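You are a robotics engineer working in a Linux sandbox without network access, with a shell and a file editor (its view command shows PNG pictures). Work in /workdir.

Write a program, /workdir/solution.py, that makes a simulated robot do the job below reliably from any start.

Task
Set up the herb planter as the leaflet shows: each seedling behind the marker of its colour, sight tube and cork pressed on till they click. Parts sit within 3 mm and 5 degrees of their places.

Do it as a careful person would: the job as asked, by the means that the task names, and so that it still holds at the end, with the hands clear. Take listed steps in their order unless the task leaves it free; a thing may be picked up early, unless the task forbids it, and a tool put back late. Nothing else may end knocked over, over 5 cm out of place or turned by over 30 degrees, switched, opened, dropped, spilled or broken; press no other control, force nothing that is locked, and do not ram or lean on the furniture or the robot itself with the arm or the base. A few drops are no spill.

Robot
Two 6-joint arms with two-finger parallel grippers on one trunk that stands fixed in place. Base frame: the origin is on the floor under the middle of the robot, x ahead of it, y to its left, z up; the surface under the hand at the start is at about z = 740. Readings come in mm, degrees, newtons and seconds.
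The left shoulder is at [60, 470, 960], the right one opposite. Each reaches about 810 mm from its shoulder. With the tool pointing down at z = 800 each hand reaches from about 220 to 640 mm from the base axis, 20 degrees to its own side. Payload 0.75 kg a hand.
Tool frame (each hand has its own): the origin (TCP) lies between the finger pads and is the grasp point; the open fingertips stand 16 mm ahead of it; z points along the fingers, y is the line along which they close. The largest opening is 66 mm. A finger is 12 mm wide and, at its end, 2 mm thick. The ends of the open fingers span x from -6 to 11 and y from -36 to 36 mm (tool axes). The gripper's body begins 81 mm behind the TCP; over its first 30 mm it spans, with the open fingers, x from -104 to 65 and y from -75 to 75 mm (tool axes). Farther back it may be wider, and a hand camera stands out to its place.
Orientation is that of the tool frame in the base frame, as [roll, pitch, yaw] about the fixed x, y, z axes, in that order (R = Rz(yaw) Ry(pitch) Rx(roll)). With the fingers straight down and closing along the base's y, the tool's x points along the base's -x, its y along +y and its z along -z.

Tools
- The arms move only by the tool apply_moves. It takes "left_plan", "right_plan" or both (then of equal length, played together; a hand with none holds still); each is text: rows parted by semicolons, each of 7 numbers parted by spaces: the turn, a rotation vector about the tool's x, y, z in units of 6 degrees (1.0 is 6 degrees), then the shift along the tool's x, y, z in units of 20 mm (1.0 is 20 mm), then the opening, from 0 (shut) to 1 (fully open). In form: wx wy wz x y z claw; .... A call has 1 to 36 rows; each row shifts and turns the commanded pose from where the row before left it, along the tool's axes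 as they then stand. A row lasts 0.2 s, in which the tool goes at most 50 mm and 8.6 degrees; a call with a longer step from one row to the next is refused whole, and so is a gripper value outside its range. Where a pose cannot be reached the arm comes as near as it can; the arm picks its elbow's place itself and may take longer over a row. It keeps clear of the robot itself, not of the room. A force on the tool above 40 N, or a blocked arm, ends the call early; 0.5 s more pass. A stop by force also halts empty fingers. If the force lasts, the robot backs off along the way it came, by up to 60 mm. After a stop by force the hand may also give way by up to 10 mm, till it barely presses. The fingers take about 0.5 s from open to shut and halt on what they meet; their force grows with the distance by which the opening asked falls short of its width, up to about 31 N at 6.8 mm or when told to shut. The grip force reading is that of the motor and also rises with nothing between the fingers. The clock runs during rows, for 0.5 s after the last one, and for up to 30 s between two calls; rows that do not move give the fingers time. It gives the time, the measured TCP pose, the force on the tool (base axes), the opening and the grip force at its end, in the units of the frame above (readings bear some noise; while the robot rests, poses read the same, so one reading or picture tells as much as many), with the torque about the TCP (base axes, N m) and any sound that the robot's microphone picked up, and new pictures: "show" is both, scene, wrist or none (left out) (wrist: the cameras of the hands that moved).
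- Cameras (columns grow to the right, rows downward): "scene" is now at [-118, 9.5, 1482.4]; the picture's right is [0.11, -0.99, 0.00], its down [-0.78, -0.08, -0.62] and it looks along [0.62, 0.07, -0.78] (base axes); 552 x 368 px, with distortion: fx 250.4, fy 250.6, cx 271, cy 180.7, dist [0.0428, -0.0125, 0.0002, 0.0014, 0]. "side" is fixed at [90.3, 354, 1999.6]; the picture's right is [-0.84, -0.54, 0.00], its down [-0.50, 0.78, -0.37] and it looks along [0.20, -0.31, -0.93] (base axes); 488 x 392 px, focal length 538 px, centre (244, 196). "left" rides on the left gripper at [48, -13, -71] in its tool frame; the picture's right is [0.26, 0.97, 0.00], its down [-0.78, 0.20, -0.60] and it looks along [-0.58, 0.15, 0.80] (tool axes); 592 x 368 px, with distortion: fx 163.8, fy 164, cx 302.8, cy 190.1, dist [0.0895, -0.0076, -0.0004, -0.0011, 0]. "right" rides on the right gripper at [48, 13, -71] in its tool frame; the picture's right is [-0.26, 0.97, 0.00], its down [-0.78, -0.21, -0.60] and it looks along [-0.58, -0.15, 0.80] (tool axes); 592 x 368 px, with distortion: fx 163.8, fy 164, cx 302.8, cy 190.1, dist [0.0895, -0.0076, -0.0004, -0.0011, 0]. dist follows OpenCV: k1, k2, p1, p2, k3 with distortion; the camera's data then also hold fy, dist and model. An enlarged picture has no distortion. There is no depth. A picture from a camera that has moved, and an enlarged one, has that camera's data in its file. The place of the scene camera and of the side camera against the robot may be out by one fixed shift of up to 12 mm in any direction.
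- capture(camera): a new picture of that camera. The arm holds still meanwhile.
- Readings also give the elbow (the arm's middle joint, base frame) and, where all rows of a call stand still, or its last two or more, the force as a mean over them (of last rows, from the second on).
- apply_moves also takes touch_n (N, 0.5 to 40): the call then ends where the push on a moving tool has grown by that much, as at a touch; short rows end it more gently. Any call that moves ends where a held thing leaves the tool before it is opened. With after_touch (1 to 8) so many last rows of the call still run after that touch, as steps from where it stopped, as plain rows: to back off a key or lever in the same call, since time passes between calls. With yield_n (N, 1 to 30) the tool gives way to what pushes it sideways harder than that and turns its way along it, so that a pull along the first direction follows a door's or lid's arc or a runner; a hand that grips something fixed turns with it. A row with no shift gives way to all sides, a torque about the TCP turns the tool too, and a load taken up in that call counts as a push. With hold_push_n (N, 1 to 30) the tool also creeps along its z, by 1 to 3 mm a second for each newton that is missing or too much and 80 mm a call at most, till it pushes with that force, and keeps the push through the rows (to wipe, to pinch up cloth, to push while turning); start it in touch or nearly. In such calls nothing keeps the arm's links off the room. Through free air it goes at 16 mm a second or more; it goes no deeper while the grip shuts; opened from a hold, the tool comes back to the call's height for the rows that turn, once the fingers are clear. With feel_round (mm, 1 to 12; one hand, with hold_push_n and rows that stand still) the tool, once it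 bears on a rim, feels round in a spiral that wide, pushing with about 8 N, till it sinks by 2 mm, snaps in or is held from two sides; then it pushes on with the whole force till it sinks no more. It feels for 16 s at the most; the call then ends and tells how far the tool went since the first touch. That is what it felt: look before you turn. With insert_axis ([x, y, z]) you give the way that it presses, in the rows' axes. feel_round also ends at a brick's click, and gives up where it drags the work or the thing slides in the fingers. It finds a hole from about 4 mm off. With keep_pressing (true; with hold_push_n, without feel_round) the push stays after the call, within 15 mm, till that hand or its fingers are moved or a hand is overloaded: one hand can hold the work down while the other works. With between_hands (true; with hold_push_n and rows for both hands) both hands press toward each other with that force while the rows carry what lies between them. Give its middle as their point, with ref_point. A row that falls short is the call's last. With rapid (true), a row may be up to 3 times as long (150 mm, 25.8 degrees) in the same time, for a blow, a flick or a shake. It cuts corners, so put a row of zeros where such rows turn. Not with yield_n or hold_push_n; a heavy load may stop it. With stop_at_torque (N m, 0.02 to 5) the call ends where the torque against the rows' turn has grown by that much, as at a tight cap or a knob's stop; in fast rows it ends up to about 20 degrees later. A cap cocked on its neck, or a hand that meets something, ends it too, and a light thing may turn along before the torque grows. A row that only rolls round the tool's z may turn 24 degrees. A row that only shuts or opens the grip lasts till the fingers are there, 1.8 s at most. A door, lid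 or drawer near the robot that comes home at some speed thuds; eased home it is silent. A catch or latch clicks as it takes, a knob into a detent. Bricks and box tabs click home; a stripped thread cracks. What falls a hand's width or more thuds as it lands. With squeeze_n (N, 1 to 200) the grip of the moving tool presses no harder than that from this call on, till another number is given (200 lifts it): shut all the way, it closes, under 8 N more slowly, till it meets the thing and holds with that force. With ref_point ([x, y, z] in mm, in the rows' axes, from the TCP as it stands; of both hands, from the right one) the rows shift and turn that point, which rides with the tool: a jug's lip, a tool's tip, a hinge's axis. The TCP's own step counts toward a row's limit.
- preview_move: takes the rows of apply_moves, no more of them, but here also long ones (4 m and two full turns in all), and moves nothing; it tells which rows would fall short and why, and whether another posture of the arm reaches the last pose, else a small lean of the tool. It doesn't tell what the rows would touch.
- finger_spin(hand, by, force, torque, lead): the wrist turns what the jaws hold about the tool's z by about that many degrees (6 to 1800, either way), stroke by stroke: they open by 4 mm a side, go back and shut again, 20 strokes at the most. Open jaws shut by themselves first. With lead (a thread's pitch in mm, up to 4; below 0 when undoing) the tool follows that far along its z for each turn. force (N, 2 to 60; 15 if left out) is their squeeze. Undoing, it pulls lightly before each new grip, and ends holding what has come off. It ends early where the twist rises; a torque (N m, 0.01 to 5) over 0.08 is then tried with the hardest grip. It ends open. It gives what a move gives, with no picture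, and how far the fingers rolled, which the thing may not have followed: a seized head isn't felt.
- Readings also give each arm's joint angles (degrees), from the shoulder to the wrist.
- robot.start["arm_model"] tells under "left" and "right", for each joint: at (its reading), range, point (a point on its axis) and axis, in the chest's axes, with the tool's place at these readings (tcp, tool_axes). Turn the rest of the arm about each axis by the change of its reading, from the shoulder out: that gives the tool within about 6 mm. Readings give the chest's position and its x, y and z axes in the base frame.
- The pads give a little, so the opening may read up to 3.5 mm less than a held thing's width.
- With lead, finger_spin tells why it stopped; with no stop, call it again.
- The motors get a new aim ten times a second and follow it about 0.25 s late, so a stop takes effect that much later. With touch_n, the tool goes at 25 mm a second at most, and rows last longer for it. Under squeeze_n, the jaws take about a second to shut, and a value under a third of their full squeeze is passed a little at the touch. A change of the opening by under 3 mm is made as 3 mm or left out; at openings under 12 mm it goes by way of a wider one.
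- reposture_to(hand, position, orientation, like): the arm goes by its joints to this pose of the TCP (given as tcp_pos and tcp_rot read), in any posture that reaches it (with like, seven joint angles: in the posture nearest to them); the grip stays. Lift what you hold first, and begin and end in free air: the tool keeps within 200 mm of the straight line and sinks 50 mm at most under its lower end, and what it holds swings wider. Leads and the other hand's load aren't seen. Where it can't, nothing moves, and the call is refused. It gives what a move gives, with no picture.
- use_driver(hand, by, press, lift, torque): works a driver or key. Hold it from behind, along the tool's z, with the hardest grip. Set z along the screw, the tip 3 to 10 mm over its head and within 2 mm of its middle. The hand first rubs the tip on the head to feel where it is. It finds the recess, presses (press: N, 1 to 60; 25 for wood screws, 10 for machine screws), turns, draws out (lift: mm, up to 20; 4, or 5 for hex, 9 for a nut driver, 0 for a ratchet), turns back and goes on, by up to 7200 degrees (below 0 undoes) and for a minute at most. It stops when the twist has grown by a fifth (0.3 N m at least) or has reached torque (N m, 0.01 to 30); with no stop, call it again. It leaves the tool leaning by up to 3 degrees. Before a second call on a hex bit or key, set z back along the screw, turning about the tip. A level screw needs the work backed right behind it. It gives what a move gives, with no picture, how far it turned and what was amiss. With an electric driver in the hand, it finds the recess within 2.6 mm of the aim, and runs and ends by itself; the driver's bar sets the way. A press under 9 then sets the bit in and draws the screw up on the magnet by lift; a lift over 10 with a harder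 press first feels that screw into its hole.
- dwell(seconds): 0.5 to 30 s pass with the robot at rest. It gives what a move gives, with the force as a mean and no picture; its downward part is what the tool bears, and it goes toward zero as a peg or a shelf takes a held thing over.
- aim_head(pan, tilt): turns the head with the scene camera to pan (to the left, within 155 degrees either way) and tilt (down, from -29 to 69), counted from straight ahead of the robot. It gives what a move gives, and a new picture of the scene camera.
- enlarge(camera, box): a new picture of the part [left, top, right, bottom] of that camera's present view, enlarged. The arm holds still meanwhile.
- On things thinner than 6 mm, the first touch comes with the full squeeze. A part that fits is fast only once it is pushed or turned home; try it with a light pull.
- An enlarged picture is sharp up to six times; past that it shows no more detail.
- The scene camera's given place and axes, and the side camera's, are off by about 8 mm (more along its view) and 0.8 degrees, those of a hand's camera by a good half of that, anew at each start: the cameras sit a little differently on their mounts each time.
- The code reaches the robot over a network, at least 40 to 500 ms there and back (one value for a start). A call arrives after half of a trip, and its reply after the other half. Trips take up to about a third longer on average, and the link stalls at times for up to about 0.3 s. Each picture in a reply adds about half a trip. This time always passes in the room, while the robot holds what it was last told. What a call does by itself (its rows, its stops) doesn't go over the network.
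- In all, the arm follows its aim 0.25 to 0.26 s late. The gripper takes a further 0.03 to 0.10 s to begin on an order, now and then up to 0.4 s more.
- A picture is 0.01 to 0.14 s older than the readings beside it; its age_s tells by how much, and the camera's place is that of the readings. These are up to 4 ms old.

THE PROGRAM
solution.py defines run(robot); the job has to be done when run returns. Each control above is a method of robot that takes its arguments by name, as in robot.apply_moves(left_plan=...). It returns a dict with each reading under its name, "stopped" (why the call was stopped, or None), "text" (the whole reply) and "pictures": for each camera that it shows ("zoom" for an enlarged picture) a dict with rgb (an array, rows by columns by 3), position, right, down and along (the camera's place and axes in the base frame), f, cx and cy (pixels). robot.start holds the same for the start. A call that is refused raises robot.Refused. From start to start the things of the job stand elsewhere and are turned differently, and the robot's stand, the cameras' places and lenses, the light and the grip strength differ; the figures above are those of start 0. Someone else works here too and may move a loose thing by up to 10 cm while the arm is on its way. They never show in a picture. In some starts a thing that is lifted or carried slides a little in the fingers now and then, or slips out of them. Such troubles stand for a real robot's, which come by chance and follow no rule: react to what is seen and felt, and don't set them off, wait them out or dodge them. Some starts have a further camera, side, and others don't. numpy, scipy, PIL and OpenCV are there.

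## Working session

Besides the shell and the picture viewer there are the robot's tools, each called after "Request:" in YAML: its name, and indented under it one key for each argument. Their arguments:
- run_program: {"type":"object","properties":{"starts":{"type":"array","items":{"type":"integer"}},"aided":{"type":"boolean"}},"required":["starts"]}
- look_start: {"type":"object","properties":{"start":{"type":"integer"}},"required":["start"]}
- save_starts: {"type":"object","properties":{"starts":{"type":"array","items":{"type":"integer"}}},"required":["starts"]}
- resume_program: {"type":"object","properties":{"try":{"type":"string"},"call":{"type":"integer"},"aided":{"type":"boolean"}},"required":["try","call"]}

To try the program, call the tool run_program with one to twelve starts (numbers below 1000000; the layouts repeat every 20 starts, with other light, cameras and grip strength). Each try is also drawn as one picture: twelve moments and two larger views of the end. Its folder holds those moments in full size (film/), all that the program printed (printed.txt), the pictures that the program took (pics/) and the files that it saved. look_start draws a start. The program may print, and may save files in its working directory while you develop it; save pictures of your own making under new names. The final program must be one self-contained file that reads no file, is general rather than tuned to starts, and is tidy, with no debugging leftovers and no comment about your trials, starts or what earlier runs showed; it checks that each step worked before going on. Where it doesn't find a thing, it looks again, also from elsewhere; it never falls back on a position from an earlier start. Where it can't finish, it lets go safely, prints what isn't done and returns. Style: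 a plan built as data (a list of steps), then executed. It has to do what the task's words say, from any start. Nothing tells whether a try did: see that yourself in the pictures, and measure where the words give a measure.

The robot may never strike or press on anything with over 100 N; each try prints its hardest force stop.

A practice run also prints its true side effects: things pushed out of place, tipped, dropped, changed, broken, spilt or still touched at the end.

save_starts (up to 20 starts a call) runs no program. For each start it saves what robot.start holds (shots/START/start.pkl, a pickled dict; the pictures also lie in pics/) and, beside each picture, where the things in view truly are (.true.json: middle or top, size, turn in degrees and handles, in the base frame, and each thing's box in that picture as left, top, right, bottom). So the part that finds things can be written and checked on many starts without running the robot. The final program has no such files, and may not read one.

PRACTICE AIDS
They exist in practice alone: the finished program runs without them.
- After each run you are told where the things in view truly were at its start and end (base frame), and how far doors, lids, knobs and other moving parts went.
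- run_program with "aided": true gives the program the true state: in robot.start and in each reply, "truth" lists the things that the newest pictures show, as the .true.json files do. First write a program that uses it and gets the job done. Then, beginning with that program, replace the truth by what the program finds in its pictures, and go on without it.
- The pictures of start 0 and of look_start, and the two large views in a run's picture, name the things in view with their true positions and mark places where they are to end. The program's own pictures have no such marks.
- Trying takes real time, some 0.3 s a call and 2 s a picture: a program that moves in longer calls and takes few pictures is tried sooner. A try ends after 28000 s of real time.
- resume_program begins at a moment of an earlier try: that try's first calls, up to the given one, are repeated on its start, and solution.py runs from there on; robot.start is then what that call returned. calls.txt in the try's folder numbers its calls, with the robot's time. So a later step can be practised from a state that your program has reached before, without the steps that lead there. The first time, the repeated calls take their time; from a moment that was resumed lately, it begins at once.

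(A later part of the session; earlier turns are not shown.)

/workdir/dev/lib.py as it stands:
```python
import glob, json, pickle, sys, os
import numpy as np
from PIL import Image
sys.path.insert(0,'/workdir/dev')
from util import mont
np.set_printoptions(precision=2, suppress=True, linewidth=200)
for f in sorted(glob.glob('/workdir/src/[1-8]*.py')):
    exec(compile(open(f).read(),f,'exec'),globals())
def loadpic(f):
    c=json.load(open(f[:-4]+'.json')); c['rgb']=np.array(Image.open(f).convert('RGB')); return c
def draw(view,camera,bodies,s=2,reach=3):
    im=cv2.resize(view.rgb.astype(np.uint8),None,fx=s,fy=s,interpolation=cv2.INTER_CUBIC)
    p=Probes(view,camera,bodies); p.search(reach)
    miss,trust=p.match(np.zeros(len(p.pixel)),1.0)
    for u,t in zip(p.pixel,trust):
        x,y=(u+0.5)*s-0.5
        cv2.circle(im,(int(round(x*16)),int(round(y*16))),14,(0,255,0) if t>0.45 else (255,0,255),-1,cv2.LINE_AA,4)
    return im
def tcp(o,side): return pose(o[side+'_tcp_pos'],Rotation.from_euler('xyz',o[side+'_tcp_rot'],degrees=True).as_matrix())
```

```bash
cd /workdir; cat src/40_chain.py src/45_bench.py
```

```text
# ---------------------------------------------------------------------------------- kinematics

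JOINTS = [0, 1, 3, 4, 5, 6]
FULL_LENGTH = 602.0
CRANK = 12.5


class Chain:
    """The six joints of one arm, from the model that the robot gives at its start."""

    def __init__(self, start, side):
        model = start['arm_model'][side]
        chest = pose(start['chest position'], np.array(start['chest axes'], float).T)
        self.at = np.array(model['at'], float)[JOINTS]
        self.limits = np.array(model['range'], float)[JOINTS]
        self.limits[2, 0] = CRANK + 3
        self.points = carry(chest, np.array(model['point'])[JOINTS])
        self.axes = unit(np.array(model['axis'], float)[JOINTS] @ chest[:3, :3].T)
        left, _, right = np.linalg.svd(np.array(model['tool_axes'], float).T)
        self.tool = chest @ pose(model['tcp'], left @ right)
        self.shoulder, self.wrist = self.points[1], carry(inverse(self.tool), self.points[4])

    def links(self, angles):
        """The tool's pose, and a point on each joint's axis and that axis."""
        frame, points, axes = np.eye(4), [], []
        for point, axis, angle in zip(self.points, self.axes, angles - self.at):
            points.append(carry(frame, point))
            axes.append(frame[:3, :3] @ axis)
            spin = turn(axis * angle)
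            frame = frame @ pose(point - spin @ point, spin)
        return frame @ self.tool, np.array(points), np.array(axes)

    def slopes(self, angles):
        """The tool's pose, and its shift and turn for a degree of each joint."""
        tool, points, axes = self.links(angles)
        return tool, np.c_[np.radians(np.cross(axes, tool[:3, 3] - points)), axes].T

    def posture(self, goal):
        """Nearly the joint angles that reach goal with the elbow up and the wrist bent forward."""
        arm = carry(goal, self.wrist) - self.shoulder
        fold, slope = np.degrees(np.arccos([min(norm(arm) / FULL_LENGTH, 1), unit(arm)[2]]))
        waist = np.degrees(np.arctan2(arm[1], arm[0])) * self.axes[0, 2]
        angles = np.array([waist, slope - fold - CRANK, 2 * fold + CRANK, 0, 0, 0])
        straight, _, axes = self.links(angles)
        forearm = np.c_[np.cross(axes[4], axes[3]), axes[4], axes[3]]
        bent = Rotation.from_matrix(forearm.T @ goal[:3, :3] @ straight[:3, :3].T @ forearm)
        angles[3:] = bent.as_euler('ZYZ', degrees=True) * (1, 1, np.sign(axes[5] @ axes[3]))
        return angles

    def solve(self, goal, angles):
        """The joint angles near the given ones that come closest to goal, and the miss in mm."""
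        scale = np.array([1, 1, 1, 3, 3, 3.0])
        for _ in range(40):
            tool, slopes = self.slopes(angles)
            miss, slopes = step_between(tool, goal) * scale, slopes * scale[:, None]
            if norm(miss) < 0.01:
                break
            step = np.linalg.solve(slopes.T @ slopes + 0.01 * np.eye(6), slopes.T @ miss)
            angles = np.clip(angles + step * min(1, 20 / np.abs(step).max()), *self.limits.T)
        return angles, norm(miss)


# ---------------------------------------------------------------------------------- the map

SHOWN = 0.55
STANDING = (1, 1, 0, 0, 0, 0.5)
HEAD_SLACK = (14, 14, 14, 0.8, 0.8, 0.8)


class Part:
    """A thing on the bench. step is the step that put it in its place, if any did."""

    def __init__(self, name, frame=None):
        self.name, self.kind, self.pose, self.step = name, KINDS[name], frame, None

    def body(self, slack=None, used=True):
        return Body(self.kind.shape, self.pose, slack, used=used)


def lattice(frame, half, step):
    """Points step apart on a level rectangle about the frame's origin."""
    xs, ys = (np.arange(-size, size + 0.1, step) for size in half)
    return carry(frame, [(x, y, 0) for x in xs for y in ys])


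def yaws(middle, reach, step):
    return [upright((0, 0, 0), middle + yaw) for yaw in np.arange(-reach, reach + 0.1, step)]


def enlarged(robot, camera, view, bearer, points):
    """An enlarged view of the same camera that just shows the points."""
    pixels = view.project(carry(inverse(bearer), points))
    low, high = pixels.min(axis=0), pixels.max(axis=0)
    half = view.size / 2 * np.clip(((high - low) / view.size).max(), 1 / 6, 0.9)
    middle = ((low + high) / 2).clip(half, view.size - half)
    box = [int(value) for value in (*(middle - half), *(middle + half))]
    return View(robot.enlarge(camera=camera, box=box)['pictures']['zoom'], view.mount)


def box_corners(low, high):
    return np.array([(x, y, z) for x in (low[0], high[0]) for y in (low[1], high[1])
                     for z in (low[2], high[2])], float)


def colour_of(view, camera, body, others):
    """The herb colour that is most like what the view shows of a seedling's cup or a marker."""
    colours = [colour for colour, _ in HERBS.values()]
    points = np.random.default_rng(0).uniform(body.shape.low, body.shape.high, (200, 3))
    points = carry(body.before(camera), points)
    depth, stuff, _ = trace([body], camera, np.zeros(3), unit(points), 'table')
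    shown = np.isin(stuff, [STUFF[colour] for colour in colours]) \
        & (depth < trace(others, camera, np.zeros(3), unit(points), 'table')[0])
    if not shown.any():
        return None
    seen = np.median(tint(tones(view.sample(view.project(points[None, shown]))))[0], axis=0)
    return min(colours, key=lambda colour: norm(seen - tint(TONES[STUFF[colour]])))


class Bench:
    """Where the parts are, as the head camera sees them. The trough sets the map's frame."""

    def __init__(self, robot):
        self.robot, self.fix = robot, np.eye(4)
        names = ['trough', 'board'] + [step.kind for step in PLAN]
        self.parts = [Part(name) for name in sorted(names, key=list(KINDS).index)]
        self.trough, self.board = self.parts[:2]

    def known(self, *besides):
        return [part for part in self.parts if part.pose is not None and part not in besides]

    def placed(self, name):
        """The part that the step of this name has put in place."""
        bases = {'trough': self.trough, 'board': self.board}
        return {**bases, **{part.step.name: part for part in self.known() if part.step}}.get(name)

    def seat(self, step):
        return self.placed(step.base).pose @ pose(step.at)

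    def stack(self, part):
        """The part and those that it rests on, from the lowest up."""
        return (self.stack(self.placed(part.step.base)) if part.step else []) + [part]

    def shift(self, part, frame):
        """Gives a part a new pose. What rests on it goes along."""
        change = frame @ inverse(part.pose)
        for other in [other for other in self.known() if part in self.stack(other)]:
            other.pose = change @ other.pose

    def ground(self, points):
        """The points, brought to the height of the board or of the table round it."""
        inside = (np.abs(carry(inverse(self.board.pose), points)[:, :2]) < BOARD[:2]).all(axis=1)
        return np.c_[points[:, :2], self.board.pose[2, 3] - BOARD[2] * ~inside]

    def find_kit(self):
        """Turns the head till it sees the trough, and finds the board under that."""
        area = lattice(pose((520, 0, TABLE + BOARD[2])), (260, 400), 8)
        for pan, tilt in ((0, 52), (0, 42), (25, 48), (-25, 48)):
            view = View(self.robot.aim_head(pan=pan, tilt=tilt)['pictures']['scene'])
            score, frame = scan(view, view.given, self.trough.kind.shape, yaws(0, 45, 5), area,
                                8)[0]
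            if score < 0.4:
                continue
            view = enlarged(self.robot, 'scene', view, view.given,
                            carry(frame, box_corners((-300, -300, 0), (120, 300, 0))))
            trough = Body(self.trough.kind.shape, frame, (6, 6, 0, 0, 0, 3))
            fit([view], view.given, np.zeros(6), [trough], (12, 5))
            camera = fit([view], view.given, HEAD_SLACK, [trough], (5, 3, 2))[0]
            if trough.support > SHOWN:
                self.trough.pose, self.fix = trough.pose, camera @ inverse(view.given)
                self.find(self.board, view, camera)
            if self.board.pose is not None:
                return
        raise Trouble('the planter kit is not in sight')

    def guesses(self, part, view, camera):
        """Likely poses of a part that stands somewhere on or near the board."""
        shape, yaw = part.kind.shape, yaw_of(self.trough.pose)
        if part is self.trough or part is self.board:
            places = lattice(self.trough.pose, (150, 150), 6)
            return [frame for _, frame in scan(view, camera, shape, yaws(yaw, 24, 3), places, 6)]
        sockets = [self.board.pose @ pose((*socket, 0)) for socket in part.kind.sockets]
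        step, turns = (3, yaws(0, 0, 1)) if part.kind.round else (5, yaws(yaw, 40, 2.5))
        places = self.ground(lattice(self.board.pose, BOARD[:2] + 60, step))
        for other in self.known(self.board, part):
            foot = carry(inverse(other.pose), places + 2 * UP)
            places = places[other.kind.shape.clearance(foot) > 3]
        return sockets + [frame for _, frame in scan(view, camera, shape, turns, places, step)]

    def find(self, part, view, camera):
        """Searches the view for a part, and sets its pose if it shows."""
        others, tried, best = [other.body(used=False) for other in self.known(part)], [], None
        for frame in self.guesses(part, view, camera):
            if len(tried) < 5 and all(norm(frame[:3, 3] - place) > 12 for place in tried):
                tried.append(frame[:3, 3])
                body = Body(part.kind.shape, frame, np.multiply(STANDING, 3))
                fit([view], camera, np.zeros(6), others + [body], (5, 3, 2))
                if body.seen > 12 and (best is None or body.support > best.support) \
                        and part.kind.colour in (None, colour_of(view, camera, body, others)):
                    best = body
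        part.pose, part.step = best.pose if best and best.support > SHOWN else None, None

    def refit(self, views, camera, slack):
        """Refines the camera's and the known parts' poses. Returns the parts that do not show."""
        parts = self.known()
        bodies = [part.body(None if part is self.board else
                            (1.5, 1.5, 1.5, 1, 1, 1) if part.step else STANDING)
                  for part in parts]
        camera = fit(views, camera, slack, bodies, (5, 3, 2))[0]
        self.fix = camera @ inverse(views[0].given)
        for part, body in zip(parts, bodies):
            part.pose = body.pose
        self.supports = {(part.step.name if part.step else part.name + str(i)): '%.2f' % body.support for i, (part, body) in enumerate(zip(parts, bodies))}
        return [part for part, body in zip(parts, bodies)
                if body.seen > 12 and body.support < SHOWN - 0.1]

    def survey(self):
        """Checks each part's place and searches for those that are not where they were."""
        if self.board.pose is None:
            self.find_kit()
        view = View(self.robot.capture(camera='scene')['pictures']['scene'])
        corner = (*(BOARD[:2] + 50), 0)
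        views = [enlarged(self.robot, 'scene', view, self.fix @ view.given, carry(frame, corners))
                 for frame, corners in (
                     (self.board.pose, box_corners(np.negative(corner), corner)),
                     (self.trough.pose, box_corners((-55, -160, 0), (40, 160, 110))))]
        first = len(self.known()) == 2
        slack = HEAD_SLACK if first else (1, 1, 1, 0.1, 0.1, 0.1)
        for part in self.refit(views, self.fix @ view.given, slack):
            part.pose = part.pose if part in (self.trough, self.board) else None
        missing = [part for part in self.parts if part.pose is None]
        for part in missing:
            self.find(part, views[0], self.fix @ view.given)
        if missing:
            self.refit(views, self.fix @ view.given, slack)
```

```bash
cd /workdir; cat src/50_hand.py src/55_reach.py src/60_job.py
```

```text
# ---------------------------------------------------------------------------------- hands

class Gauge:
    """Learns, as a Kalman filter, where the tool truly is for given joint readings.

    The unknowns are an offset of each joint, one of the tool and one of the whole arm.
    """

    def __init__(self, chain):
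        self.chain = chain
        self.joints, self.tool, self.base = np.zeros(6), np.eye(4), pose(chain.shoulder)
        self.doubt = np.diag(np.array([3] * 6 + [3, 3, 3, 2, 2, 2, 20, 20, 12, 1, 1, 1.0]) ** 2)

    def _stand(self):
        return self.base @ pose(-self.chain.shoulder)

    def pose(self, angles):
        return self._stand() @ self.chain.links(angles + self.joints)[0] @ self.tool

    def posture(self, goal):
        return self.chain.posture(inverse(self._stand()) @ goal @ inverse(self.tool)) - self.joints

    def solve(self, goal, angles):
        angles, miss = self.chain.solve(inverse(self._stand()) @ goal @ inverse(self.tool),
                                        angles + self.joints)
        return angles - self.joints, miss

    def arm(self, goal):
        """The line from the shoulder to the wrist with the tool at goal."""
        return carry(goal @ inverse(self.tool), self.chain.wrist) - self.base[:3, 3]

    def _slopes(self, angles):
        tool, slopes = self.chain.slopes(angles + self.joints)
        whole = np.eye(6)
        whole[:3, 3:] = np.radians(np.cross(np.eye(3), tool[:3, 3] - self.chain.shoulder)).T
        return np.hstack([slopes, np.kron(np.eye(2), tool[:3, :3]), whole])

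    def spread(self, angles):
        slopes = self._slopes(angles)
        return np.sqrt(np.diag(slopes @ self.doubt @ slopes.T))

    def loosen(self, shift, spin):
        self.doubt[6:12, 6:12] += np.diag([shift ** 2] * 3 + [spin ** 2] * 3)

    def learn(self, angles, seen, doubt):
        slopes, miss = self._slopes(angles), step_between(self.pose(angles), seen)
        gain = self.doubt @ slopes.T @ np.linalg.inv(slopes @ self.doubt @ slopes.T + doubt)
        step = gain @ miss
        likeliest = nudged(self.pose(angles), slopes @ step)
        self.joints, self.base = self.joints + step[:6], nudged(self.base, step[12:])
        self.tool = self.tool @ inverse(self.pose(angles)) @ likeliest
        self.doubt = self.doubt - gain @ slopes @ self.doubt


class Hand:
    """One arm with its gripper. It is steered by its joints, whose friction is made up for."""

    PLAY = np.array([0.14, 0.68, 0.38, 0.1, 0.1, 0.17])
    STIFFNESS = np.radians([43, 265, 227, 10, 45, 10]) * 1000
    WIDEST = 66.0
    LONGEST = 594.0

    def __init__(self, robot, side):
        self.robot, self.side = robot, side
        self.chain = Chain(robot.start, side)
        self.gauge = Gauge(self.chain)
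        self.read(robot.start)
        self.aim, self.opening = self.angles, self.WIDEST
        self.sag, self.strain = np.zeros(6), np.zeros(6)
        self.mount = inverse(self.read_pose) @ View(robot.start['pictures'][side]).given
        self.home = pose((300, 400 * np.sign(self.chain.shoulder[1]), 1020), tool_axes(0, 0))
        self.part, self.hold, self.held_gap = None, None, 0.0
        self.parked, self.calibrated, self.heard = False, False, ''

    def read(self, reply):
        def value(name):
            return reply[f'{self.side}_{name}']

        self.read_pose = pose(value('tcp_pos'), Rotation.from_euler(
            'xyz', value('tcp_rot'), degrees=True).as_matrix())
        self.angles = self.chain.solve(self.read_pose, np.array(value('joint angles'))[JOINTS])[0]
        self.gap, self.force = value('finger_gap'), np.array(value('contact_force'))

    @property
    def pose(self):
        return self.gauge.pose(self.angles)

    @property
    def holds(self):
        return self.part is not None and self.gap > max(self.held_gap - 4, 1.5)

    def command(self, aims, rest=1, **options):
        """Sends the arm through these joint angles, a row each."""
        sent, steps = self.chain.links(self.aim)[0], []
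        for angles in aims:
            step = inverse(sent) @ self.chain.links(angles)[0]
            spin, shift = turn_of(step[:3, :3]).round(2), step[:3, 3].round(1)
            sent = sent @ pose(shift, turn(spin))
            steps.append((*spin / 6, *shift / 20))
        rows = '; '.join(' '.join(f'{value:.5f}' for value in (*step, self.opening / self.WIDEST))
                         for step in steps + [np.zeros(6)] * rest)
        before = self.read_pose
        reply = self.robot.apply_moves(**{f'{self.side}_plan': rows, 'show': 'none'}, **options)
        self.read(reply)
        way = norm(step_between(before, self.read_pose) * (1, 1, 1, 3, 3, 3))
        self.gauge.loosen(0.15 + 0.004 * way, 0.05 + 0.001 * way)
        self.aim = self.angles + self.sag if reply['stopped'] else \
            self.chain.solve(sent, [self.aim, *aims][-1])[0]
        self.heard, self.parked = self.heard + reply['text'], False
        if self.part is not None and not self.holds:
            raise Trouble(f'the {self.part.name} has slipped out of the {self.side} hand')
        if reply['stopped']:
            raise Trouble(reply['stopped'])

    def follow(self, path, free=True):
        """Moves through a list of joint angles. In free air it learns how the joints sag."""
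        start = self.angles
        strain = ((self.aim - start - self.sag) / self.PLAY).clip(-1.3, 1.3)
        aims = []
        for before, after in zip([start, *path], path):
            strain = np.clip(strain + (after - before) / 0.06, np.minimum(strain, -1),
                             np.maximum(strain, 1))
            if not aims:
                aims.append(before + self.sag + 0.8 * strain * self.PLAY)
            aims.append(after + self.sag + strain * self.PLAY)
        for first in range(0, len(aims), 34):
            self.command(aims[first:first + 34])
        self.strain = strain.clip(-1, 1)
        if free:
            lag = self.aim - self.angles
            moved = (np.abs(self.angles - start) > 0.15) & (np.abs(strain) >= 1)
            self.sag = self.sag + 0.5 * moved * (lag - np.sign(strain) * self.PLAY - self.sag)
            self.sag = self.sag.clip(lag - 1.3 * self.PLAY, lag + 1.3 * self.PLAY)

    def joints_at(self, goal, near):
        angles, miss = self.gauge.solve(goal, near)
        if miss > 1:
            raise Trouble(f'the {self.side} hand cannot reach that far')
        return angles

    def line(self, angles, goal, pace):
        """The joint angles along the straight way from angles to goal, at most pace mm apart."""
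        start, path = self.gauge.pose(angles), [angles]
        step = step_between(start, goal)
        for share in np.linspace(0, 1, int(max(norm(step[:3]) / pace, norm(step[3:]) / 5)) + 2)[1:]:
            path.append(self.joints_at(nudged(start, share * step), path[-1]))
        return path[1:]

    def swing(self, angles, goal, pace):
        """The joint angles along the way to goal on which each joint turns evenly."""
        end = self.joints_at(goal, self.gauge.posture(goal))
        shares = np.linspace(0, 1, 9)
        frames = [self.gauge.pose(angles + share * (end - angles)) for share in shares]
        steps = np.array([step_between(a, b) for a, b in zip(frames, frames[1:])])
        count = 8 * max(np.linalg.norm(steps[:, :3], axis=1).max() / pace,
                        np.linalg.norm(steps[:, 3:], axis=1).max() / 6)
        return [angles + share * (end - angles) for share in np.linspace(0, 1, int(count) + 2)[1:]]

    def move(self, goal, pace=10, free=True):
        self.follow(self.line(self.angles, goal, pace), free)

    def slopes(self, angles, point):
        """How a point that rides with the tool shifts and turns for a degree of each joint."""
        tool, slopes = self.chain.slopes(angles + self.gauge.joints)
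        slopes[:3] += np.radians(np.cross(slopes[3:].T, tool[:3, :3] @ point)).T
        return slopes

    def dipped(self, angles, point, height):
        """The angles, with the shoulder alone turned till the riding point is at that height."""
        for _ in range(2):
            rise = height - carry(self.gauge.pose(angles), point)[2]
            angles = angles + np.eye(6)[1] * rise / self.slopes(angles, point)[2, 1]
        return angles

    def hover(self, goal, point, height):
        """The pose that much over goal from which the shoulder alone leads down to it."""
        angles = self.joints_at(goal, self.gauge.posture(goal))
        return self.gauge.pose(self.dipped(angles, point, carry(goal, point)[2] + height))

    def line_up(self, goal, point, within):
        """Trims the wrist till a dip will bring the riding point within that much of its goal."""
        level, weight = carry(goal, point)[2], 1 / np.array([0.2, 0.2, 0.1, 1, 1, 0.2])
        for tries in range(16):
            angles = self.dipped(self.angles, point, level)
            miss = step_between(self.gauge.pose(angles) @ pose(point), goal @ pose(point))
            slopes = self.slopes(angles, point) * (0, 1, 0, 1, 1, 1)
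            change = np.linalg.lstsq(slopes * weight[:, None], miss * weight, 1e-6)[0]
            if norm((miss - slopes @ change)[3:5]) > 1.5 or carry(self.pose, point)[2] < level + 1.5:
                self.move(self.hover(goal, point, 7))
            elif max(norm(miss[:2]), 1.5 * abs(miss[5])) < within * (1 + tries / 12):
                return
            else:
                self.trim(change * (0, 0, 0, 1, 1, 1))

    def trim(self, change):
        """Turns the joints a little further, taking up the play of those that turn back."""
        way, before = np.where(np.abs(change) > 0.03, np.sign(change), self.strain), self.angles
        self.command([self.aim + change + 0.8 * (way - self.strain) * self.PLAY])
        moved = self.angles - before
        self.strain = np.where(np.abs(moved) > 0.1, np.sign(moved), way)

    def dip(self, point, height):
        """Lowers the riding point toward that height by the shoulder, with the wrist at ease."""
        angles = self.dipped(self.angles, point, height)
        aim = self.aim - EASE * self.strain * self.PLAY
        aim[1] = angles[1] + self.sag[1] + self.PLAY[1]
        if ABS: aim[[0, 2, 3, 4, 5]] = (angles + self.sag)[[0, 2, 3, 4, 5]]
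        self.strain = np.eye(6)[1]
        self.command([self.aim + share * (aim - self.aim) for share in (0.4, 0.7, 1)])

    def push(self, goal, force):
        """Bears down with that force, as the joints' stiffness tells, on the way to goal."""
        angles = self.joints_at(goal, self.angles)
        torques = np.degrees(self.chain.slopes(angles)[1][2]) * -force
        aim = angles + self.sag + torques / self.STIFFNESS \
            + np.tanh(torques / self.STIFFNESS / 0.3) * self.PLAY
        self.command([self.aim + share * (aim - self.aim) for share in (0.25, 0.5, 0.75, 1)], 2)

    def relax(self):
        """Takes the strain off the joints, so that the hand stays put when it lets go."""
        aim = self.angles + self.sag
        self.command([self.aim + share * (aim - self.aim) for share in (0.35, 0.7, 1)])

    def set_fingers(self, opening, **options):
        self.opening = min(opening, self.WIDEST)
        self.command([], 3, **options)
# ---------------------------------------------------------------------------------- reach

PAD = np.array([2.0, 0.0, 12.0])
LIFT = 28.0
HOVER = 10.0


def tool_axes(heading, tilt):
    """The tool's axes when its fingers point down, tilted out toward heading."""
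    return turn([0, 0, heading]) @ turn([0, -tilt, 0]) @ np.diag([-1.0, 1, -1])


def wires(pairs, spacing):
    return np.vstack([np.linspace(a, b, int(norm(np.subtract(b, a)) / spacing) + 2)
                      for a, b in pairs])


def cage(low, high):
    corners = box_corners(low, high)
    return [(a, b) for a in corners for b in corners if (a < b).sum() == 1 and (a > b).sum() == 0]


FINGER = wires([((-2.8, 0, 16), (-26, 6.6, -50)), ((6.9, 0, 16), (12, 6.6, -50)),
                ((-2.8, 2.9, 16), (-26, 24, -50)), ((6.9, 2.9, 16), (21, 30, -50)),
                ((2, 2.9, 16), (0, 28, -50)), ((33, 6, -48), (33, 31, -48)),
                ((33, 6, -60), (33, 31, -60))], 3)
HOUSING = wires(cage((-30, -75, -111), (30, 75, -81)) + cage((-104, -35, -140), (-30, 35, -81))
                + cage((42, -25, -95), (65, 25, -65)) + cage((-35, -35, -200), (35, 35, -111)), 9)


def clearances(bench, points, others):
    """The least distance of the points from each of the other parts."""
    gaps = []
    for other in others:
        shape, local = other.kind.shape, carry(inverse(other.pose), points)
        near = ((local > shape.low - 30) & (local < shape.high + 30)).all(axis=1)
        gaps.append(shape.clearance(local[near]).min() if near.any() else 30.0)
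    return np.array(gaps + [(points[:, 2] - bench.board.pose[2, 3] + BOARD[2]).min()])


def housing_clearances(bench, tool, others):
    """As clearances, for the gripper's body, which also keeps off the leaflet and other kits."""
    points = carry(tool, HOUSING)
    local = carry(inverse(bench.board.pose), points)
    beside = np.maximum(local[:, 2] - 35, BOARD[1] + 20 - np.abs(local[:, 1]))
    behind = BOARD[0] + 35 + 0.15 * local[:, 2] - local[:, 0]
    return np.r_[clearances(bench, points, others), beside.min(), behind.min()]


def fingers_at(tool, gap):
    return carry(tool, np.vstack(finger_points(FINGER, gap)))


@dataclass(eq=False)
class Leg:
    """One carry of a part by one hand. grip is the tool's pose in the frame of the part."""
    hand: Hand
    part: Part
    step: Step
    grip: np.ndarray
    width: float
    cost: float


def rise_over(kind):
    """How far the hand rises from its grip till its fingertips are over the part."""
    return kind.shape.high[2] - kind.low + 8


def grips_of(kind):
    """Each way to hold a kind of part: the tool's pose on it, its width there and a cost."""
    for y, headings, width in kind.grips:
        for heading, tilt in product(headings, range(10, kind.tilt + 1, 5)):
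            axes = tool_axes(heading, tilt)
            place = (0, y, kind.low - (FINGER @ axes[2]).min()) - axes @ PAD * (1, 1, 0)
            awry = 0 if kind.round else abs(heading) / 12 + abs(y) / 200
            yield pose(place, axes), width, ((tilt - 20) / 45) ** 2 + awry


def posture_cost(hand, tool, rise):
    """Grows as the arm nears its full length, and as the wrist gets straight or twisted."""
    stretch = max(norm(hand.gauge.arm(raised(tool, height))) for height in (0, rise))
    if stretch > hand.LONGEST:
        return np.inf
    angles, limits = hand.gauge.posture(tool), hand.chain.limits
    spare = np.minimum(angles - limits[:, 0], limits[:, 1] - angles) / (5, 1, 1, 8, 8, 8)
    return np.exp((stretch - hand.LONGEST) / 10) + np.exp((18 - angles[4]) / 6) \
        + (angles[3] / 100) ** 2 + np.exp(4 - 2 * spare.min())


def crowding_cost(bench, part, tool, gap):
    """Grows as the fingers, open by gap, or the gripper's body come near other things."""
    others = bench.known(part)
    fingers = clearances(bench, fingers_at(tool, min(gap, Hand.WIDEST)), others)
    housing = housing_clearances(bench, tool, others)
    if fingers.min() < 0.8 or housing.min() < 5:
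        return np.inf
    return np.exp(-fingers / 2.5).sum() + 2 * np.exp(-housing / 6).sum()


def best_leg(bench, hands, part, frame, step):
    """The cheapest way for one hand to bring the part from frame to the step's place, if any."""
    seat, rise, legs, best = bench.seat(step), rise_over(part.kind), [], None
    for hand, (grip, width, cost) in product(hands, grips_of(part.kind)):
        cost += posture_cost(hand, frame @ grip, max(rise, LIFT)) + (1 + 2 * step.clicks) \
            * posture_cost(hand, seat @ grip, max(rise, step.clear + HOVER))
        legs.append(Leg(hand, part, step, grip, width, cost))
    for leg in sorted(legs, key=lambda leg: leg.cost):
        if leg.cost >= (best.cost if best else 30):
            break
        leg.cost += crowding_cost(bench, part, frame @ leg.grip, leg.width + 14) \
            + crowding_cost(bench, part, seat @ leg.grip, leg.width + 8)
        if leg.cost < (best.cost if best else 30):
            best = leg
    return best


def stops(bench, part):
    """Steps to places where the part could wait: free sockets, or free spots on the board."""
    if part.kind.sockets:
        places = [replace(step, name='stop') for step in PLAN
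                  if step.base == 'trough' and KINDS[step.kind].sockets == part.kind.sockets]
    else:
        spots = sorted(lattice(np.eye(4), BOARD[:2] - 35, 45), key=norm)
        places = [Step('stop', part.name, 'board', tuple(spot), 0, 5) for spot in spots]
    others = bench.known(part, bench.board, *[bench.trough] * bool(part.kind.sockets))
    return [step for step in places if clearances(
        bench, carry(bench.seat(step), part.kind.shape.cloud()), others)[:-1].min(initial=30) > 12]


def first_leg(bench, hands, part, step):
    """The next carry toward the step's place: straight there, or to a stop between the hands."""
    best = best_leg(bench, hands, part, part.pose, step)
    for tried, stop in enumerate(stops(bench, part)):
        if best and best.cost < 3.3 + 0.15 * tried:
            break
        second = best_leg(bench, hands, part, bench.seat(stop), step)
        first = second and best_leg(bench, hands, part, part.pose, stop)
        if first and (not best or first.cost + second.cost + 2 < best.cost):
            best = replace(first, cost=first.cost + second.cost + 2)
    return best


def within_reach(hand, frame):
    """The frame, drawn toward the shoulder till the arm reaches it."""
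    while norm(hand.gauge.arm(frame)) > hand.LONGEST:
        frame = pose(frame[:3, 3] - 3 * unit(hand.gauge.arm(frame) * (1, 1, 0)), frame[:3, :3])
    return frame


def way_to(bench, hand, goal):
    """Three stretches of joint angles (up, across, down) that keep clear of all that is mapped."""
    others, ways = bench.known(hand.part), []

    def over(frame, height):
        return within_reach(hand, raised(frame, max(height - frame[2, 3], 0)))

    def gap(angles):
        tool = hand.gauge.pose(angles)
        points = fingers_at(tool, hand.gap if hand.part else max(hand.gap, hand.opening))
        if hand.part:
            points = np.vstack([points, carry(tool @ hand.hold, hand.part.kind.shape.cloud())])
        return min(clearances(bench, points, others).min(),
                   housing_clearances(bench, tool, others).min())

    lowest = min(hand.pose[2, 3], goal[2, 3])
    for height in np.arange(lowest + 10, lowest + 200, 20):
        up = hand.line(hand.angles, over(hand.pose, height), 20)
        across = hand.swing(up[-1], over(goal, height), 30 if hand.part else 40)
        down = hand.line(across[-1], goal, 15)
        between = [(a + b) / 2 for a, b in zip([up[-1], *across], across)]
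        least = min(min(map(gap, across + between)) - 8, *map(gap, up + down))
        ways.append((least, [up, across, down]))
        if least > 5:
            break
    return max(ways, key=lambda way: way[0])[1]
# ---------------------------------------------------------------------------------- the job

IN_HAND = np.array([1.5, 0.5, 1.5, 1.0, 3.0, 2.0])
RESTING = (0.4, 0.4, 0, 0, 0, 0.2)


class Job:
    """Carries out the plan, step by step, and checks each step with the cameras."""

    def __init__(self, robot):
        self.robot, self.bench = robot, Bench(robot)
        self.hands = [Hand(robot, side) for side in ('left', 'right')]

    def park(self, hand):
        if hand.parked:
            return
        if self.bench.board.pose is None:
            hand.move(hand.home, 35)
        else:
            hand.follow(sum(way_to(self.bench, hand, hand.home), []))
        hand.parked = True

    def travel(self, hand, goal):
        """Takes the hand over the kit to goal, with the other one out of the way."""
        for other in self.hands:
            if other is not hand:
                self.park(other)
        hand.follow(sum(way_to(self.bench, hand, goal), []))

    def survey(self):
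        for hand in self.hands:
            self.park(hand)
        self.bench.survey()

    def picture(self, hand):
        return View(self.robot.capture(camera=hand.side)['pictures'][hand.side], hand.mount)

    def calibrate(self, hand):
        """Finds the hand's camera on its mount, and by that camera the hand on the map."""
        trough, side = self.bench.trough, np.sign(hand.chain.shoulder[1])
        hand.set_fingers(hand.WIDEST)
        for across, height in ((60, 150), (20, 170), (100, 140)):
            place = carry(trough.pose, (-70, side * across, height))
            goal = pose(place, tool_axes(-25 * side, 25))
            self.travel(hand, within_reach(hand, goal))
            view = self.picture(hand)
            view.mount, sharpness = find_mount(view, hand.gap)
            places = np.vstack([lattice(raised(trough.pose, rise), (70, 70), 5)
                                for rise in (-24, -12, 0, 12, 24)])
            seen = scan(view, hand.pose, trough.kind.shape, yaws(yaw_of(trough.pose), 9, 3),
                        places, 5)[0][1]
            bodies = [part.body() for part in self.bench.known()] + [finger_masks(hand.gap)]
            frame, doubt = fit([view], trough.pose @ inverse(seen) @ hand.pose, (8, 8, 8, 3, 3, 3),
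                               bodies, (30, 10, 5, 3))
            if sharpness > 0.5 and support_of(bodies) > SHOWN:
                hand.mount, hand.calibrated = view.mount, True
                hand.gauge.learn(hand.angles, frame, doubt)
                return
        raise Trouble(f'the {hand.side} camera does not find the kit')

    def look(self, hand, focus, spots=(), slack=None):
        """Finds by its camera where the hand, the part in it and the focus part are.

        The picture is enlarged round each of the spots. With slack, the focus part has to show.
        """
        bench, view = self.bench, self.picture(hand)
        views = [view] + [enlarged(self.robot, hand.side, view, hand.pose,
                                   spot + box_corners([-30] * 3, [30] * 3)) for spot in spots]
        parts = bench.known(hand.part)
        for width, reaches in ((1, (8, 4, 2, 2)), (3, (24, 10, 5, 3, 2))):
            bodies = {part: part.body(None if part is bench.board else
                                      RESTING if part.step else STANDING) for part in parts}
            if focus is not None and slack is not None:
                bodies[focus] = focus.body(np.multiply(slack, width))
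            if hand.part:
                bodies[hand.part] = Body(hand.part.kind.shape, hand.hold, IN_HAND * width, True,
                                         pivot=carry(inverse(hand.hold), PAD))
            spread = 1.5 * hand.gauge.spread(hand.angles) + (1, 1, 1, 0.3, 0.3, 0.3)
            frame, doubt = fit(views, hand.pose, spread * width,
                               [*bodies.values(), finger_masks(hand.gap)], reaches)
            unseen = [part for part in (slack and focus, hand.part)
                      if part and bodies[part].seen > 12 and bodies[part].support < SHOWN - 0.1]
            if support_of(bodies.values()) > SHOWN - 0.1 and not unseen:
                break
        else:
            raise Trouble(f'the {hand.side} camera does not show '
                          + (f'the {unseen[0].name} where it was' if unseen else 'the kit'))
        hand.gauge.learn(hand.angles, frame, doubt)
        change = hand.pose @ inverse(frame)
        for part in bench.stack(focus) if focus else ():
            if part is not bench.board:
                bench.shift(part, pose(carry(change, bodies[part].pose[:3, 3]) * (1, 1, 0)
                                       + bodies[part].pose[2, 3] * UP, bodies[part].pose[:3, :3]))
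        if hand.part:
            hand.hold = bodies[hand.part].pose

    def fetch(self, leg):
        """Grips the part and lifts it clear."""
        hand, part = leg.hand, leg.part

        def goal(height):
            return raised(part.pose @ leg.grip, height)

        if not hand.calibrated:
            self.calibrate(hand)
        hand.opening, rise = min(leg.width + 14, hand.WIDEST), rise_over(part.kind)
        self.travel(hand, goal(rise + HOVER))
        self.look(hand, part, slack=(3, 3, 0, 0, 0, 2))
        hand.settle(goal(rise), PAD, 1.5)
        hand.move(goal(6), 6)
        self.look(hand, part, [carry(goal(0), PAD)], (2, 2, 0, 0, 0, 1))
        hand.settle(goal(0), PAD, 0.8)
        hand.set_fingers(0, squeeze_n=part.kind.squeeze)
        if not leg.width - 6 < hand.gap < leg.width + 4 or hand.gap < 2:
            hand.set_fingers(leg.width + 14)
            hand.move(raised(hand.pose, rise), 8)
            raise Trouble(f'the grip on the {part.name} has missed')
        hand.part, hand.hold, hand.held_gap = part, inverse(hand.pose) @ part.pose, hand.gap
        part.step = None
        self.look(hand, None, [carry(hand.pose, PAD)])
        hand.move(raised(hand.pose, LIFT), 5)

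    def put(self, leg):
        """Brings the held part to its place and lets go of it there."""
        hand, part, step, bench = leg.hand, leg.part, leg.step, self.bench
        base = bench.placed(step.base)

        def goal(height):
            return raised(bench.seat(step), height) @ inverse(hand.hold)

        def foot():
            return hand.hold[:3, 3]

        def height():
            return (inverse(bench.seat(step)) @ hand.pose @ hand.hold)[2, 3]

        def look(slack=None):
            sights = step.sights or [step.at + step.sink * UP]
            self.look(hand, base, carry(base.pose, sights), slack)

        self.travel(hand, goal(step.clear + HOVER))
        look(STANDING)
        hand.heard = ''
        if step.clear > step.sink + 5:
            hand.settle(goal(step.clear + 4), foot(), 1.0)
        for _ in range(6):
            hand.move(goal(step.sink + 6), 5)
            look()
            hand.settle(goal(step.sink + 3.5), foot(), step.play)
            hand.lower(height() - step.sink + 4)
            look()
            if height() < step.sink - 2 or not step.sink:
                break
            hand.move(goal(step.sink + 10), 5)
        hand.lower(height() + 2)
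        look()
        for force in (8, 12, 16, 20, 24, 28) if step.clicks else ():
            if 'snap' in hand.heard or height() < -4:
                break
            hand.push(goal(height()), force)
        hand.relax()
        look()
        part.pose, hand.part = hand.pose @ hand.hold, None
        hand.set_fingers(leg.width + 8)
        hand.move(raised(hand.pose, rise_over(part.kind)), 5)
        part.step = step if step in PLAN else None
        self.look(hand, part, [part.pose[:3, 3]], (1.5, 1.5, 1.5, 2, 2, 1))
        off = inverse(bench.seat(step)) @ part.pose
        part.pose = bench.seat(step) @ upright(off[:3, 3] * (1, 1, 0), yaw_of(off))

    def carry_out(self, step):
        part = max((part for part in self.bench.known() if part.name == step.kind and not part.step),
                   key=lambda part: part.pose[1, 3])
        while part.step is not step:
            leg = first_leg(self.bench, self.hands, part, step)
            self.fetch(leg)
            self.put(leg)


def run(robot):
    job = Job(robot)
    job.survey()
    for hand in job.hands:
        job.calibrate(hand)
    for step in PLAN:
        job.carry_out(step)
    job.survey()
```

```bash
cd /workdir; cat dev/build.sh dev/wrap.py dev/lg dev/show.py dev/opt.json dev/t25.py; ls runs; nproc; free -g
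```

```text
#!/bin/bash
cd /workdir
python3 - "$@" <<'P'
import glob,sys
s='\n\n\n'.join(open(f).read().strip('\n') for f in sorted(glob.glob('src/*.py')))+'\n'
if 'final' not in sys.argv: s+=open('dev/wrap.py').read()
open('solution.py','w').write(s);compile(s,'s','exec');print(len(s.split('\n')),'lines')
P


# ======================= development only =======================
import pickle, time, traceback, os, glob, json
np.set_printoptions(precision=1, suppress=True, linewidth=220)
LOG, TRUTH, CALLS = [], {}, [0]
_DEV = open('dev.txt', 'w'); _print = print
def print(*a, **k):
    k.pop('flush', None); _print(*a, file=_DEV, flush=True, **k)
OPT = json.load(open('/workdir/dev/opt.json')) if os.path.exists('/workdir/dev/opt.json') else {}
class Spy:
    def __init__(s, robot): s._r = robot; s.start = robot.start; s.Refused = robot.Refused; s.t = 0
    def __getattr__(s, name):
        def call(**k):
            CALLS[0] += 1
            r = getattr(s._r, name)(**k); s.t = r.get('t', s.t)
            for p in (r.get('pictures') or {}).values(): p['call'] = CALLS[0]
            if r.get('truth'): TRUTH['now'] = r['truth']
            extra = [l for l in r['text'].split('\n') if not l.startswith(('left', 'right', 'chest', 't:', 'head')) and name == 'apply_moves']
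            if extra: print('      #%d' % CALLS[0], extra)
            return r
        return call
def say(*a): print('#%d' % CALLS[0], *a, flush=True)
_vinit = View.__init__
def _vi(s, picture, mount=None): _vinit(s, picture, mount); s.call = picture.get('call')
View.__init__ = _vi
NAMES = {id(k.shape): n for n, k in KINDS.items()}
_fit = fit; LAST = {}
def fit(views, bearer, slack, bodies, reaches):
    before = [b.pose for b in bodies]
    out = _fit(views, bearer, slack, bodies, reaches)
    e = dict(calls=[v.call for v in views], mount=views[0].mount, bearer=bearer, slack=slack, reaches=reaches, out=out, truth=TRUTH.get('now'), tag=LAST.get('tag'), gap=LAST.get('gap'),
             bodies=[dict(name=NAMES.get(id(b.shape)), before=p, pose=b.pose, slack=b.slack, rides=b.rides, used=b.used, pivot=b.pivot[:3, 3], seen=b.seen, support=b.support, spread=b.spread) for b, p in zip(bodies, before)])
    LAST['fit'] = e
    if len(reaches) > 3 or len(views) > 1: LOG.append(e)
    if LAST.get('tag'):
        s = 'fit %s d=%s sup %.2f' % (LAST['tag'], step_between(bearer, out[0]), support_of(bodies))
        for b in e['bodies']:
            if b['rides'] and b['used'] or b['name'] and b['name'] == LAST.get('focus') and np.allclose(b['before'], LAST.get('fpose')):
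                s += ' | %s %s %d/%.2f' % (b['name'], step_between(b['before'] @ pose(b['pivot']), b['pose'] @ pose(b['pivot'])), b['seen'], b['support'])
        say('   ', s)
    return out
def wrap(cls, name, before=None, after=None):
    f = getattr(cls, name)
    def g(s, *a, **k):
        if before: before(s, *a, **k)
        try: return f(s, *a, **k)
        finally:
            if after: after(s, *a, **k)
    setattr(cls, name, g)
def _lb(s, hand, focus=None, *a, **k): LAST.update(tag=hand.side, gap=hand.gap, focus=focus and focus.name, fpose=focus.pose if focus else np.eye(4))
def _la(s, hand, *a, **k):
    LAST['tag'] = None
    leg = LAST.get('leg')
    if leg and LAST.get('phase') == 'put':
        P = hand.pose @ hand.hold if hand.part else leg.part.pose
        say('      off seat', step_between(np.eye(4), inverse(s.bench.seat(leg.step)) @ P), 'gap', hand.gap, 'F', hand.force)
wrap(Job, 'look', _lb, _la)
wrap(Job, 'calibrate', lambda s, h: LAST.update(tag='cal ' + h.side, gap=66, focus=None, fpose=np.eye(4)), lambda s, h: (LAST.update(tag=None), say('calibrated', h.side, h.mount[:3, 3], 'true-read', step_between(h.read_pose, h.pose))))
def _fb(s, leg):
    LAST.update(leg=leg, phase='fetch'); T = leg.grip
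    say('FETCH', leg.part.name, leg.part.pose[:3, 3], '->', leg.step.name, leg.hand.side, 'cost %.1f h%.0f t%.0f y%.0f' % (leg.cost, np.degrees(np.arctan2(-T[0, 1], T[1, 1])), np.degrees(np.arccos(-T[2, 2])), T[1, 3]), 't', s.robot.t)
wrap(Job, 'fetch', _fb)
wrap(Job, 'put', lambda s, leg: (LAST.update(phase='put'), say('PUT', leg.step.name, 'gap', leg.hand.gap)), lambda s, leg: LAST.update(phase=None))
def _sa(s, goal, point, within):
    say('      settle %d' % (CALLS[0] - LAST['c']), s.miss(goal, point))
wrap(Hand, 'set_fingers', None, lambda s, o, **k: o == 0 and say('      shut', s.gap))
wrap(Hand, 'push', None, lambda s, goal, force: say('      push', force, step_between(goal, s.pose), 'F', s.force))
wrap(Bench, 'survey', None, lambda s: say('survey', [p.name for p in s.parts if p.pose is None], getattr(s, 'supports', None)))
_run = run
def run(robot):
    global PLAN
    t = time.time()
    if OPT.get('steps'):
        _co = Job.carry_out
        Job.carry_out = lambda s, step: _co(s, step) if PLAN.index(step) in OPT['steps'] else None
    try: _run(Spy(robot))
    except Exception: print(traceback.format_exc())
    for q in TRUTH.get('now') or (): print(q['name'], q['centre'], q['yaw'], q['tilt'], q['foot_top_z'])
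    pickle.dump(LOG, open('log.pkl', 'wb'))
    say('END real %.0fs cpu %.0fs' % (time.time() - t, time.process_time()))
#!/bin/bash
# lg RUN FROM TO : compact log
f=$(ls /workdir/runs/$1/dev.txt 2>/dev/null || echo /workdir/runs/$1/printed.txt)
awk -v a=${2:-0} -v b=${3:-99999} '{ if (match($0,/#[0-9]+/)) n=substr($0,RSTART+1,RLENGTH-1)+0; if (n>=a && n<=b) print }' $f | sed -E 's/ +/ /g; s/\[ /[/g; s/-0\. /0 /g; s/-0\.\]/0]/g; s/([0-9])\. /\1 /g; s/([0-9])\. ?\]/\1]/g; s/ \]/]/g' | cut -c1-${W:-190}
"""show.py RUN CALL... : overlay of logged fits"""
from lib import *
def bodies_of(e):
    out=[]
    for b in e['bodies']:
        if b['name']: out.append(Body(KINDS[b['name']].shape,b['pose'],None,b['rides'],b['used']))
        else: out.append(finger_masks(e['gap']))
    return out
def picmap(run):
    cs=[int(l.split()[0]) for l in open(run+'/calls.txt') if l.split() and l.split()[-1] in('aim_head','capture','enlarge')]
    ps=sorted((p for p in glob.glob(run+'/pics/*.png') if not os.path.basename(p).startswith('000')),key=lambda p:int(os.path.basename(p).split('_')[0]))
    return dict(zip(cs,ps))
def views_of(run,e):
    m=picmap(run)
    return [View(loadpic(m[c]),e['mount']) for c in e['calls']]
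if __name__=='__main__':
    run=glob.glob('/workdir/runs/'+sys.argv[1])[0]; L=pickle.load(open(run+'/log.pkl','rb')); ims=[]
    raw='raw' in sys.argv
    for c in sys.argv[2:]:
        if not c.isdigit(): continue
        e=[e for e in L if int(c) in e['calls']][-1]
        v=views_of(run,e)[e['calls'].index(int(c))]
        ims.append(cv2.resize(v.rgb.astype(np.uint8),None,fx=1.3,fy=1.3) if raw else draw(v,e['out'][0],bodies_of(e),1.3))
    h=max(i.shape[0] for i in ims); w=max(i.shape[1] for i in ims)
    ims=[np.pad(i,((0,h-i.shape[0]),(0,w-i.shape[1]),(0,0))) for i in ims]
    if len(ims)%2 and len(ims)>1: ims.append(0*ims[0])
    im=np.vstack([np.hstack(ims[i:i+2]) for i in range(0,len(ims),2)])
    Image.fromarray(im).save('/workdir/dev/o.png')
{}
from show import *
from multiprocessing import Pool
TN={'float':'level float','deck':'bamboo deck','tube':'clear sight tube','cork':'cork stopper','pot':'slotted plant pot'}
def one(a):
    run,e=a
    held=[i for i,b in enumerate(e['bodies']) if b['rides'] and b['name']]
    if not held or not e['truth']: return
    i=held[0]; n=e['bodies'][i]['name']; T=[t for t in e['truth'] if t['name']==TN.get(n,n)]; TT=[t for t in e['truth'] if 'trough' in t['name']]
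    if not T or not TT: return
    B=bodies_of(e)
    for b,q in zip(B,e['bodies']):
        if q['name']: b.pose=q['before']; b.slack=q['slack']; b.pivot=pose(q['pivot']); b.start=b.pose@b.pivot
    X,D=fit(views_of(run,e),e['bearer'],e['slack'],B,e['reaches'])
    sh=KINDS[n].shape; c=(0,0,(sh.low[2]+sh.high[2])/2)
    o=np.array(TT[0]['centre'])+(7,0,-25)
    new=carry(inverse(B[0].pose)@X@B[i].pose,c); old=carry(inverse(e['bodies'][0]['pose'])@e['out'][0]@e['bodies'][i]['pose'],c)
    t=min((np.array(t['centre'])-o for t in T),key=lambda t:norm(t-old))
    if abs(t[0])>50: return
    return n,e['calls'][0],old-t,new-t,np.sqrt(np.diag(D)),support_of(B)
jobs=[]
for run in glob.glob('/workdir/runs/'+sys.argv[1]):
    jobs+=[(run,e) for e in pickle.load(open(run+'/log.pkl','rb')) if e['tag']]
np.set_printoptions(precision=1)
for r in Pool(2).map(one,jobs[::int(sys.argv[2])]):
    if r: print(*r[:5],'%.2f'%r[5])
001_start0
003_start0
004_start0
005_start0
005_start14
005_start6
006_start0
006_start14
006_start6
007_start0
007_start23
008_start26
008_start34
008_start48
008_start51
009_start62
010_start70
011_start0
012_start0
013_start0
014_start0
015_start0
016_start0
017_start0
017_start1
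017_start3
018_start0
018_start1
018_start3
018_start8
019_start0
020_start3
021_start0
021_start1
2
               total        used        free      shared  buff/cache   available
Mem:               3           0           3           0           0           3
Swap:              0           0           0
```

```bash
cd /workdir; cat dev/exp6.py dev/lib.py dev/util.py; ls start0/pics
```

```text
import pickle
def run(robot):
    H=Hand(robot,'left');G=Hand(robot,'right')
    G.move(G.home,35)
    P=np.array([440,80,900]);yaw=np.degrees(np.arctan2(P[1]-470,P[0]-60));g=pose(P,tool_axes(yaw,28))
    log=[]
    H.move(g,30);H.move(g);a0=H.angles
    def fine(a,b,mm):
        n=int(norm(step_between(H.chain.links(a)[0],H.chain.links(b)[0])*(1,1,1,3,3,3))/mm)+1
        return [a+(b-a)*s for s in np.linspace(0,1,n+1)[1:]]
    for mode in range(5):
        for k in range(22):
            if mode==0: H.command([a0-1,a0-2.5,a0-2.5,a0-1,a0],2)
            if mode==1: H.command([a0-1,a0-2.5,a0-2.5,a0-1,a0-.4]+fine(a0-.4,a0,1.5),2)
            if mode==2: H.command([a0-1,a0-2.5,a0-2.5,a0-1,a0-.4],1);H.command(fine(a0-.4,a0,1.5),2)
            if mode==3: H.command([a0-1,a0-2.5,a0-2.5,a0-1,a0-.4],1);H.command([a0],2)
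            if mode==4: H.command([a0-1,a0-2.5,a0-2.5,a0-1,a0-.4],1);H.command([a0-.12],1);H.command([a0],2)
            log.append((mode,k,H.chain.links(a0)[0],H.read_pose,a0,H.angles))
    pickle.dump(log,open('stairs.pkl','wb'))
import glob, json, pickle, sys, os
import numpy as np
from PIL import Image
sys.path.insert(0,'/workdir/dev')
from util import mont
np.set_printoptions(precision=2, suppress=True, linewidth=200)
for f in sorted(glob.glob('/workdir/src/[1-8]*.py')):
    exec(compile(open(f).read(),f,'exec'),globals())
def loadpic(f):
    c=json.load(open(f[:-4]+'.json')); c['rgb']=np.array(Image.open(f).convert('RGB')); return c
def draw(view,camera,bodies,s=2,reach=3):
    im=cv2.resize(view.rgb.astype(np.uint8),None,fx=s,fy=s,interpolation=cv2.INTER_CUBIC)
    p=Probes(view,camera,bodies); p.search(reach)
    miss,trust=p.match(np.zeros(len(p.pixel)),1.0)
    for u,t in zip(p.pixel,trust):
        x,y=(u+0.5)*s-0.5
        cv2.circle(im,(int(round(x*16)),int(round(y*16))),14,(0,255,0) if t>0.45 else (255,0,255),-1,cv2.LINE_AA,4)
    return im
def tcp(o,side): return pose(o[side+'_tcp_pos'],Rotation.from_euler('xyz',o[side+'_tcp_rot'],degrees=True).as_matrix())
from PIL import Image, ImageDraw
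import numpy as np, json, glob, pickle
def mont(fs,out,cols=2,s=1.0,crop=None,label=False):
    ims=[]
    for f in fs:
        im = Image.open(f).convert('RGB') if isinstance(f,str) else Image.fromarray(f)
        if crop: im=im.crop(crop)
        im=im.resize((int(im.width*s),int(im.height*s)),Image.LANCZOS)
        if label and isinstance(f,str):
            d=ImageDraw.Draw(im); d.rectangle([0,0,170,12],fill='black'); d.text((2,0),'/'.join(f.split('/')[-3:]).replace('pics/',''),fill='yellow')
        ims.append(im)
    w=max(i.width for i in ims);h=max(i.height for i in ims)
    M=Image.new('RGB',(w*cols,h*((len(ims)+cols-1)//cols)))
    for k,im in enumerate(ims): M.paste(im,(w*(k%cols),h*(k//cols)))
    M.save(out)
000_left.json
000_left.png
000_right.json
000_right.png
000_scene.json
000_scene.png
000_side.json
000_side.png
```

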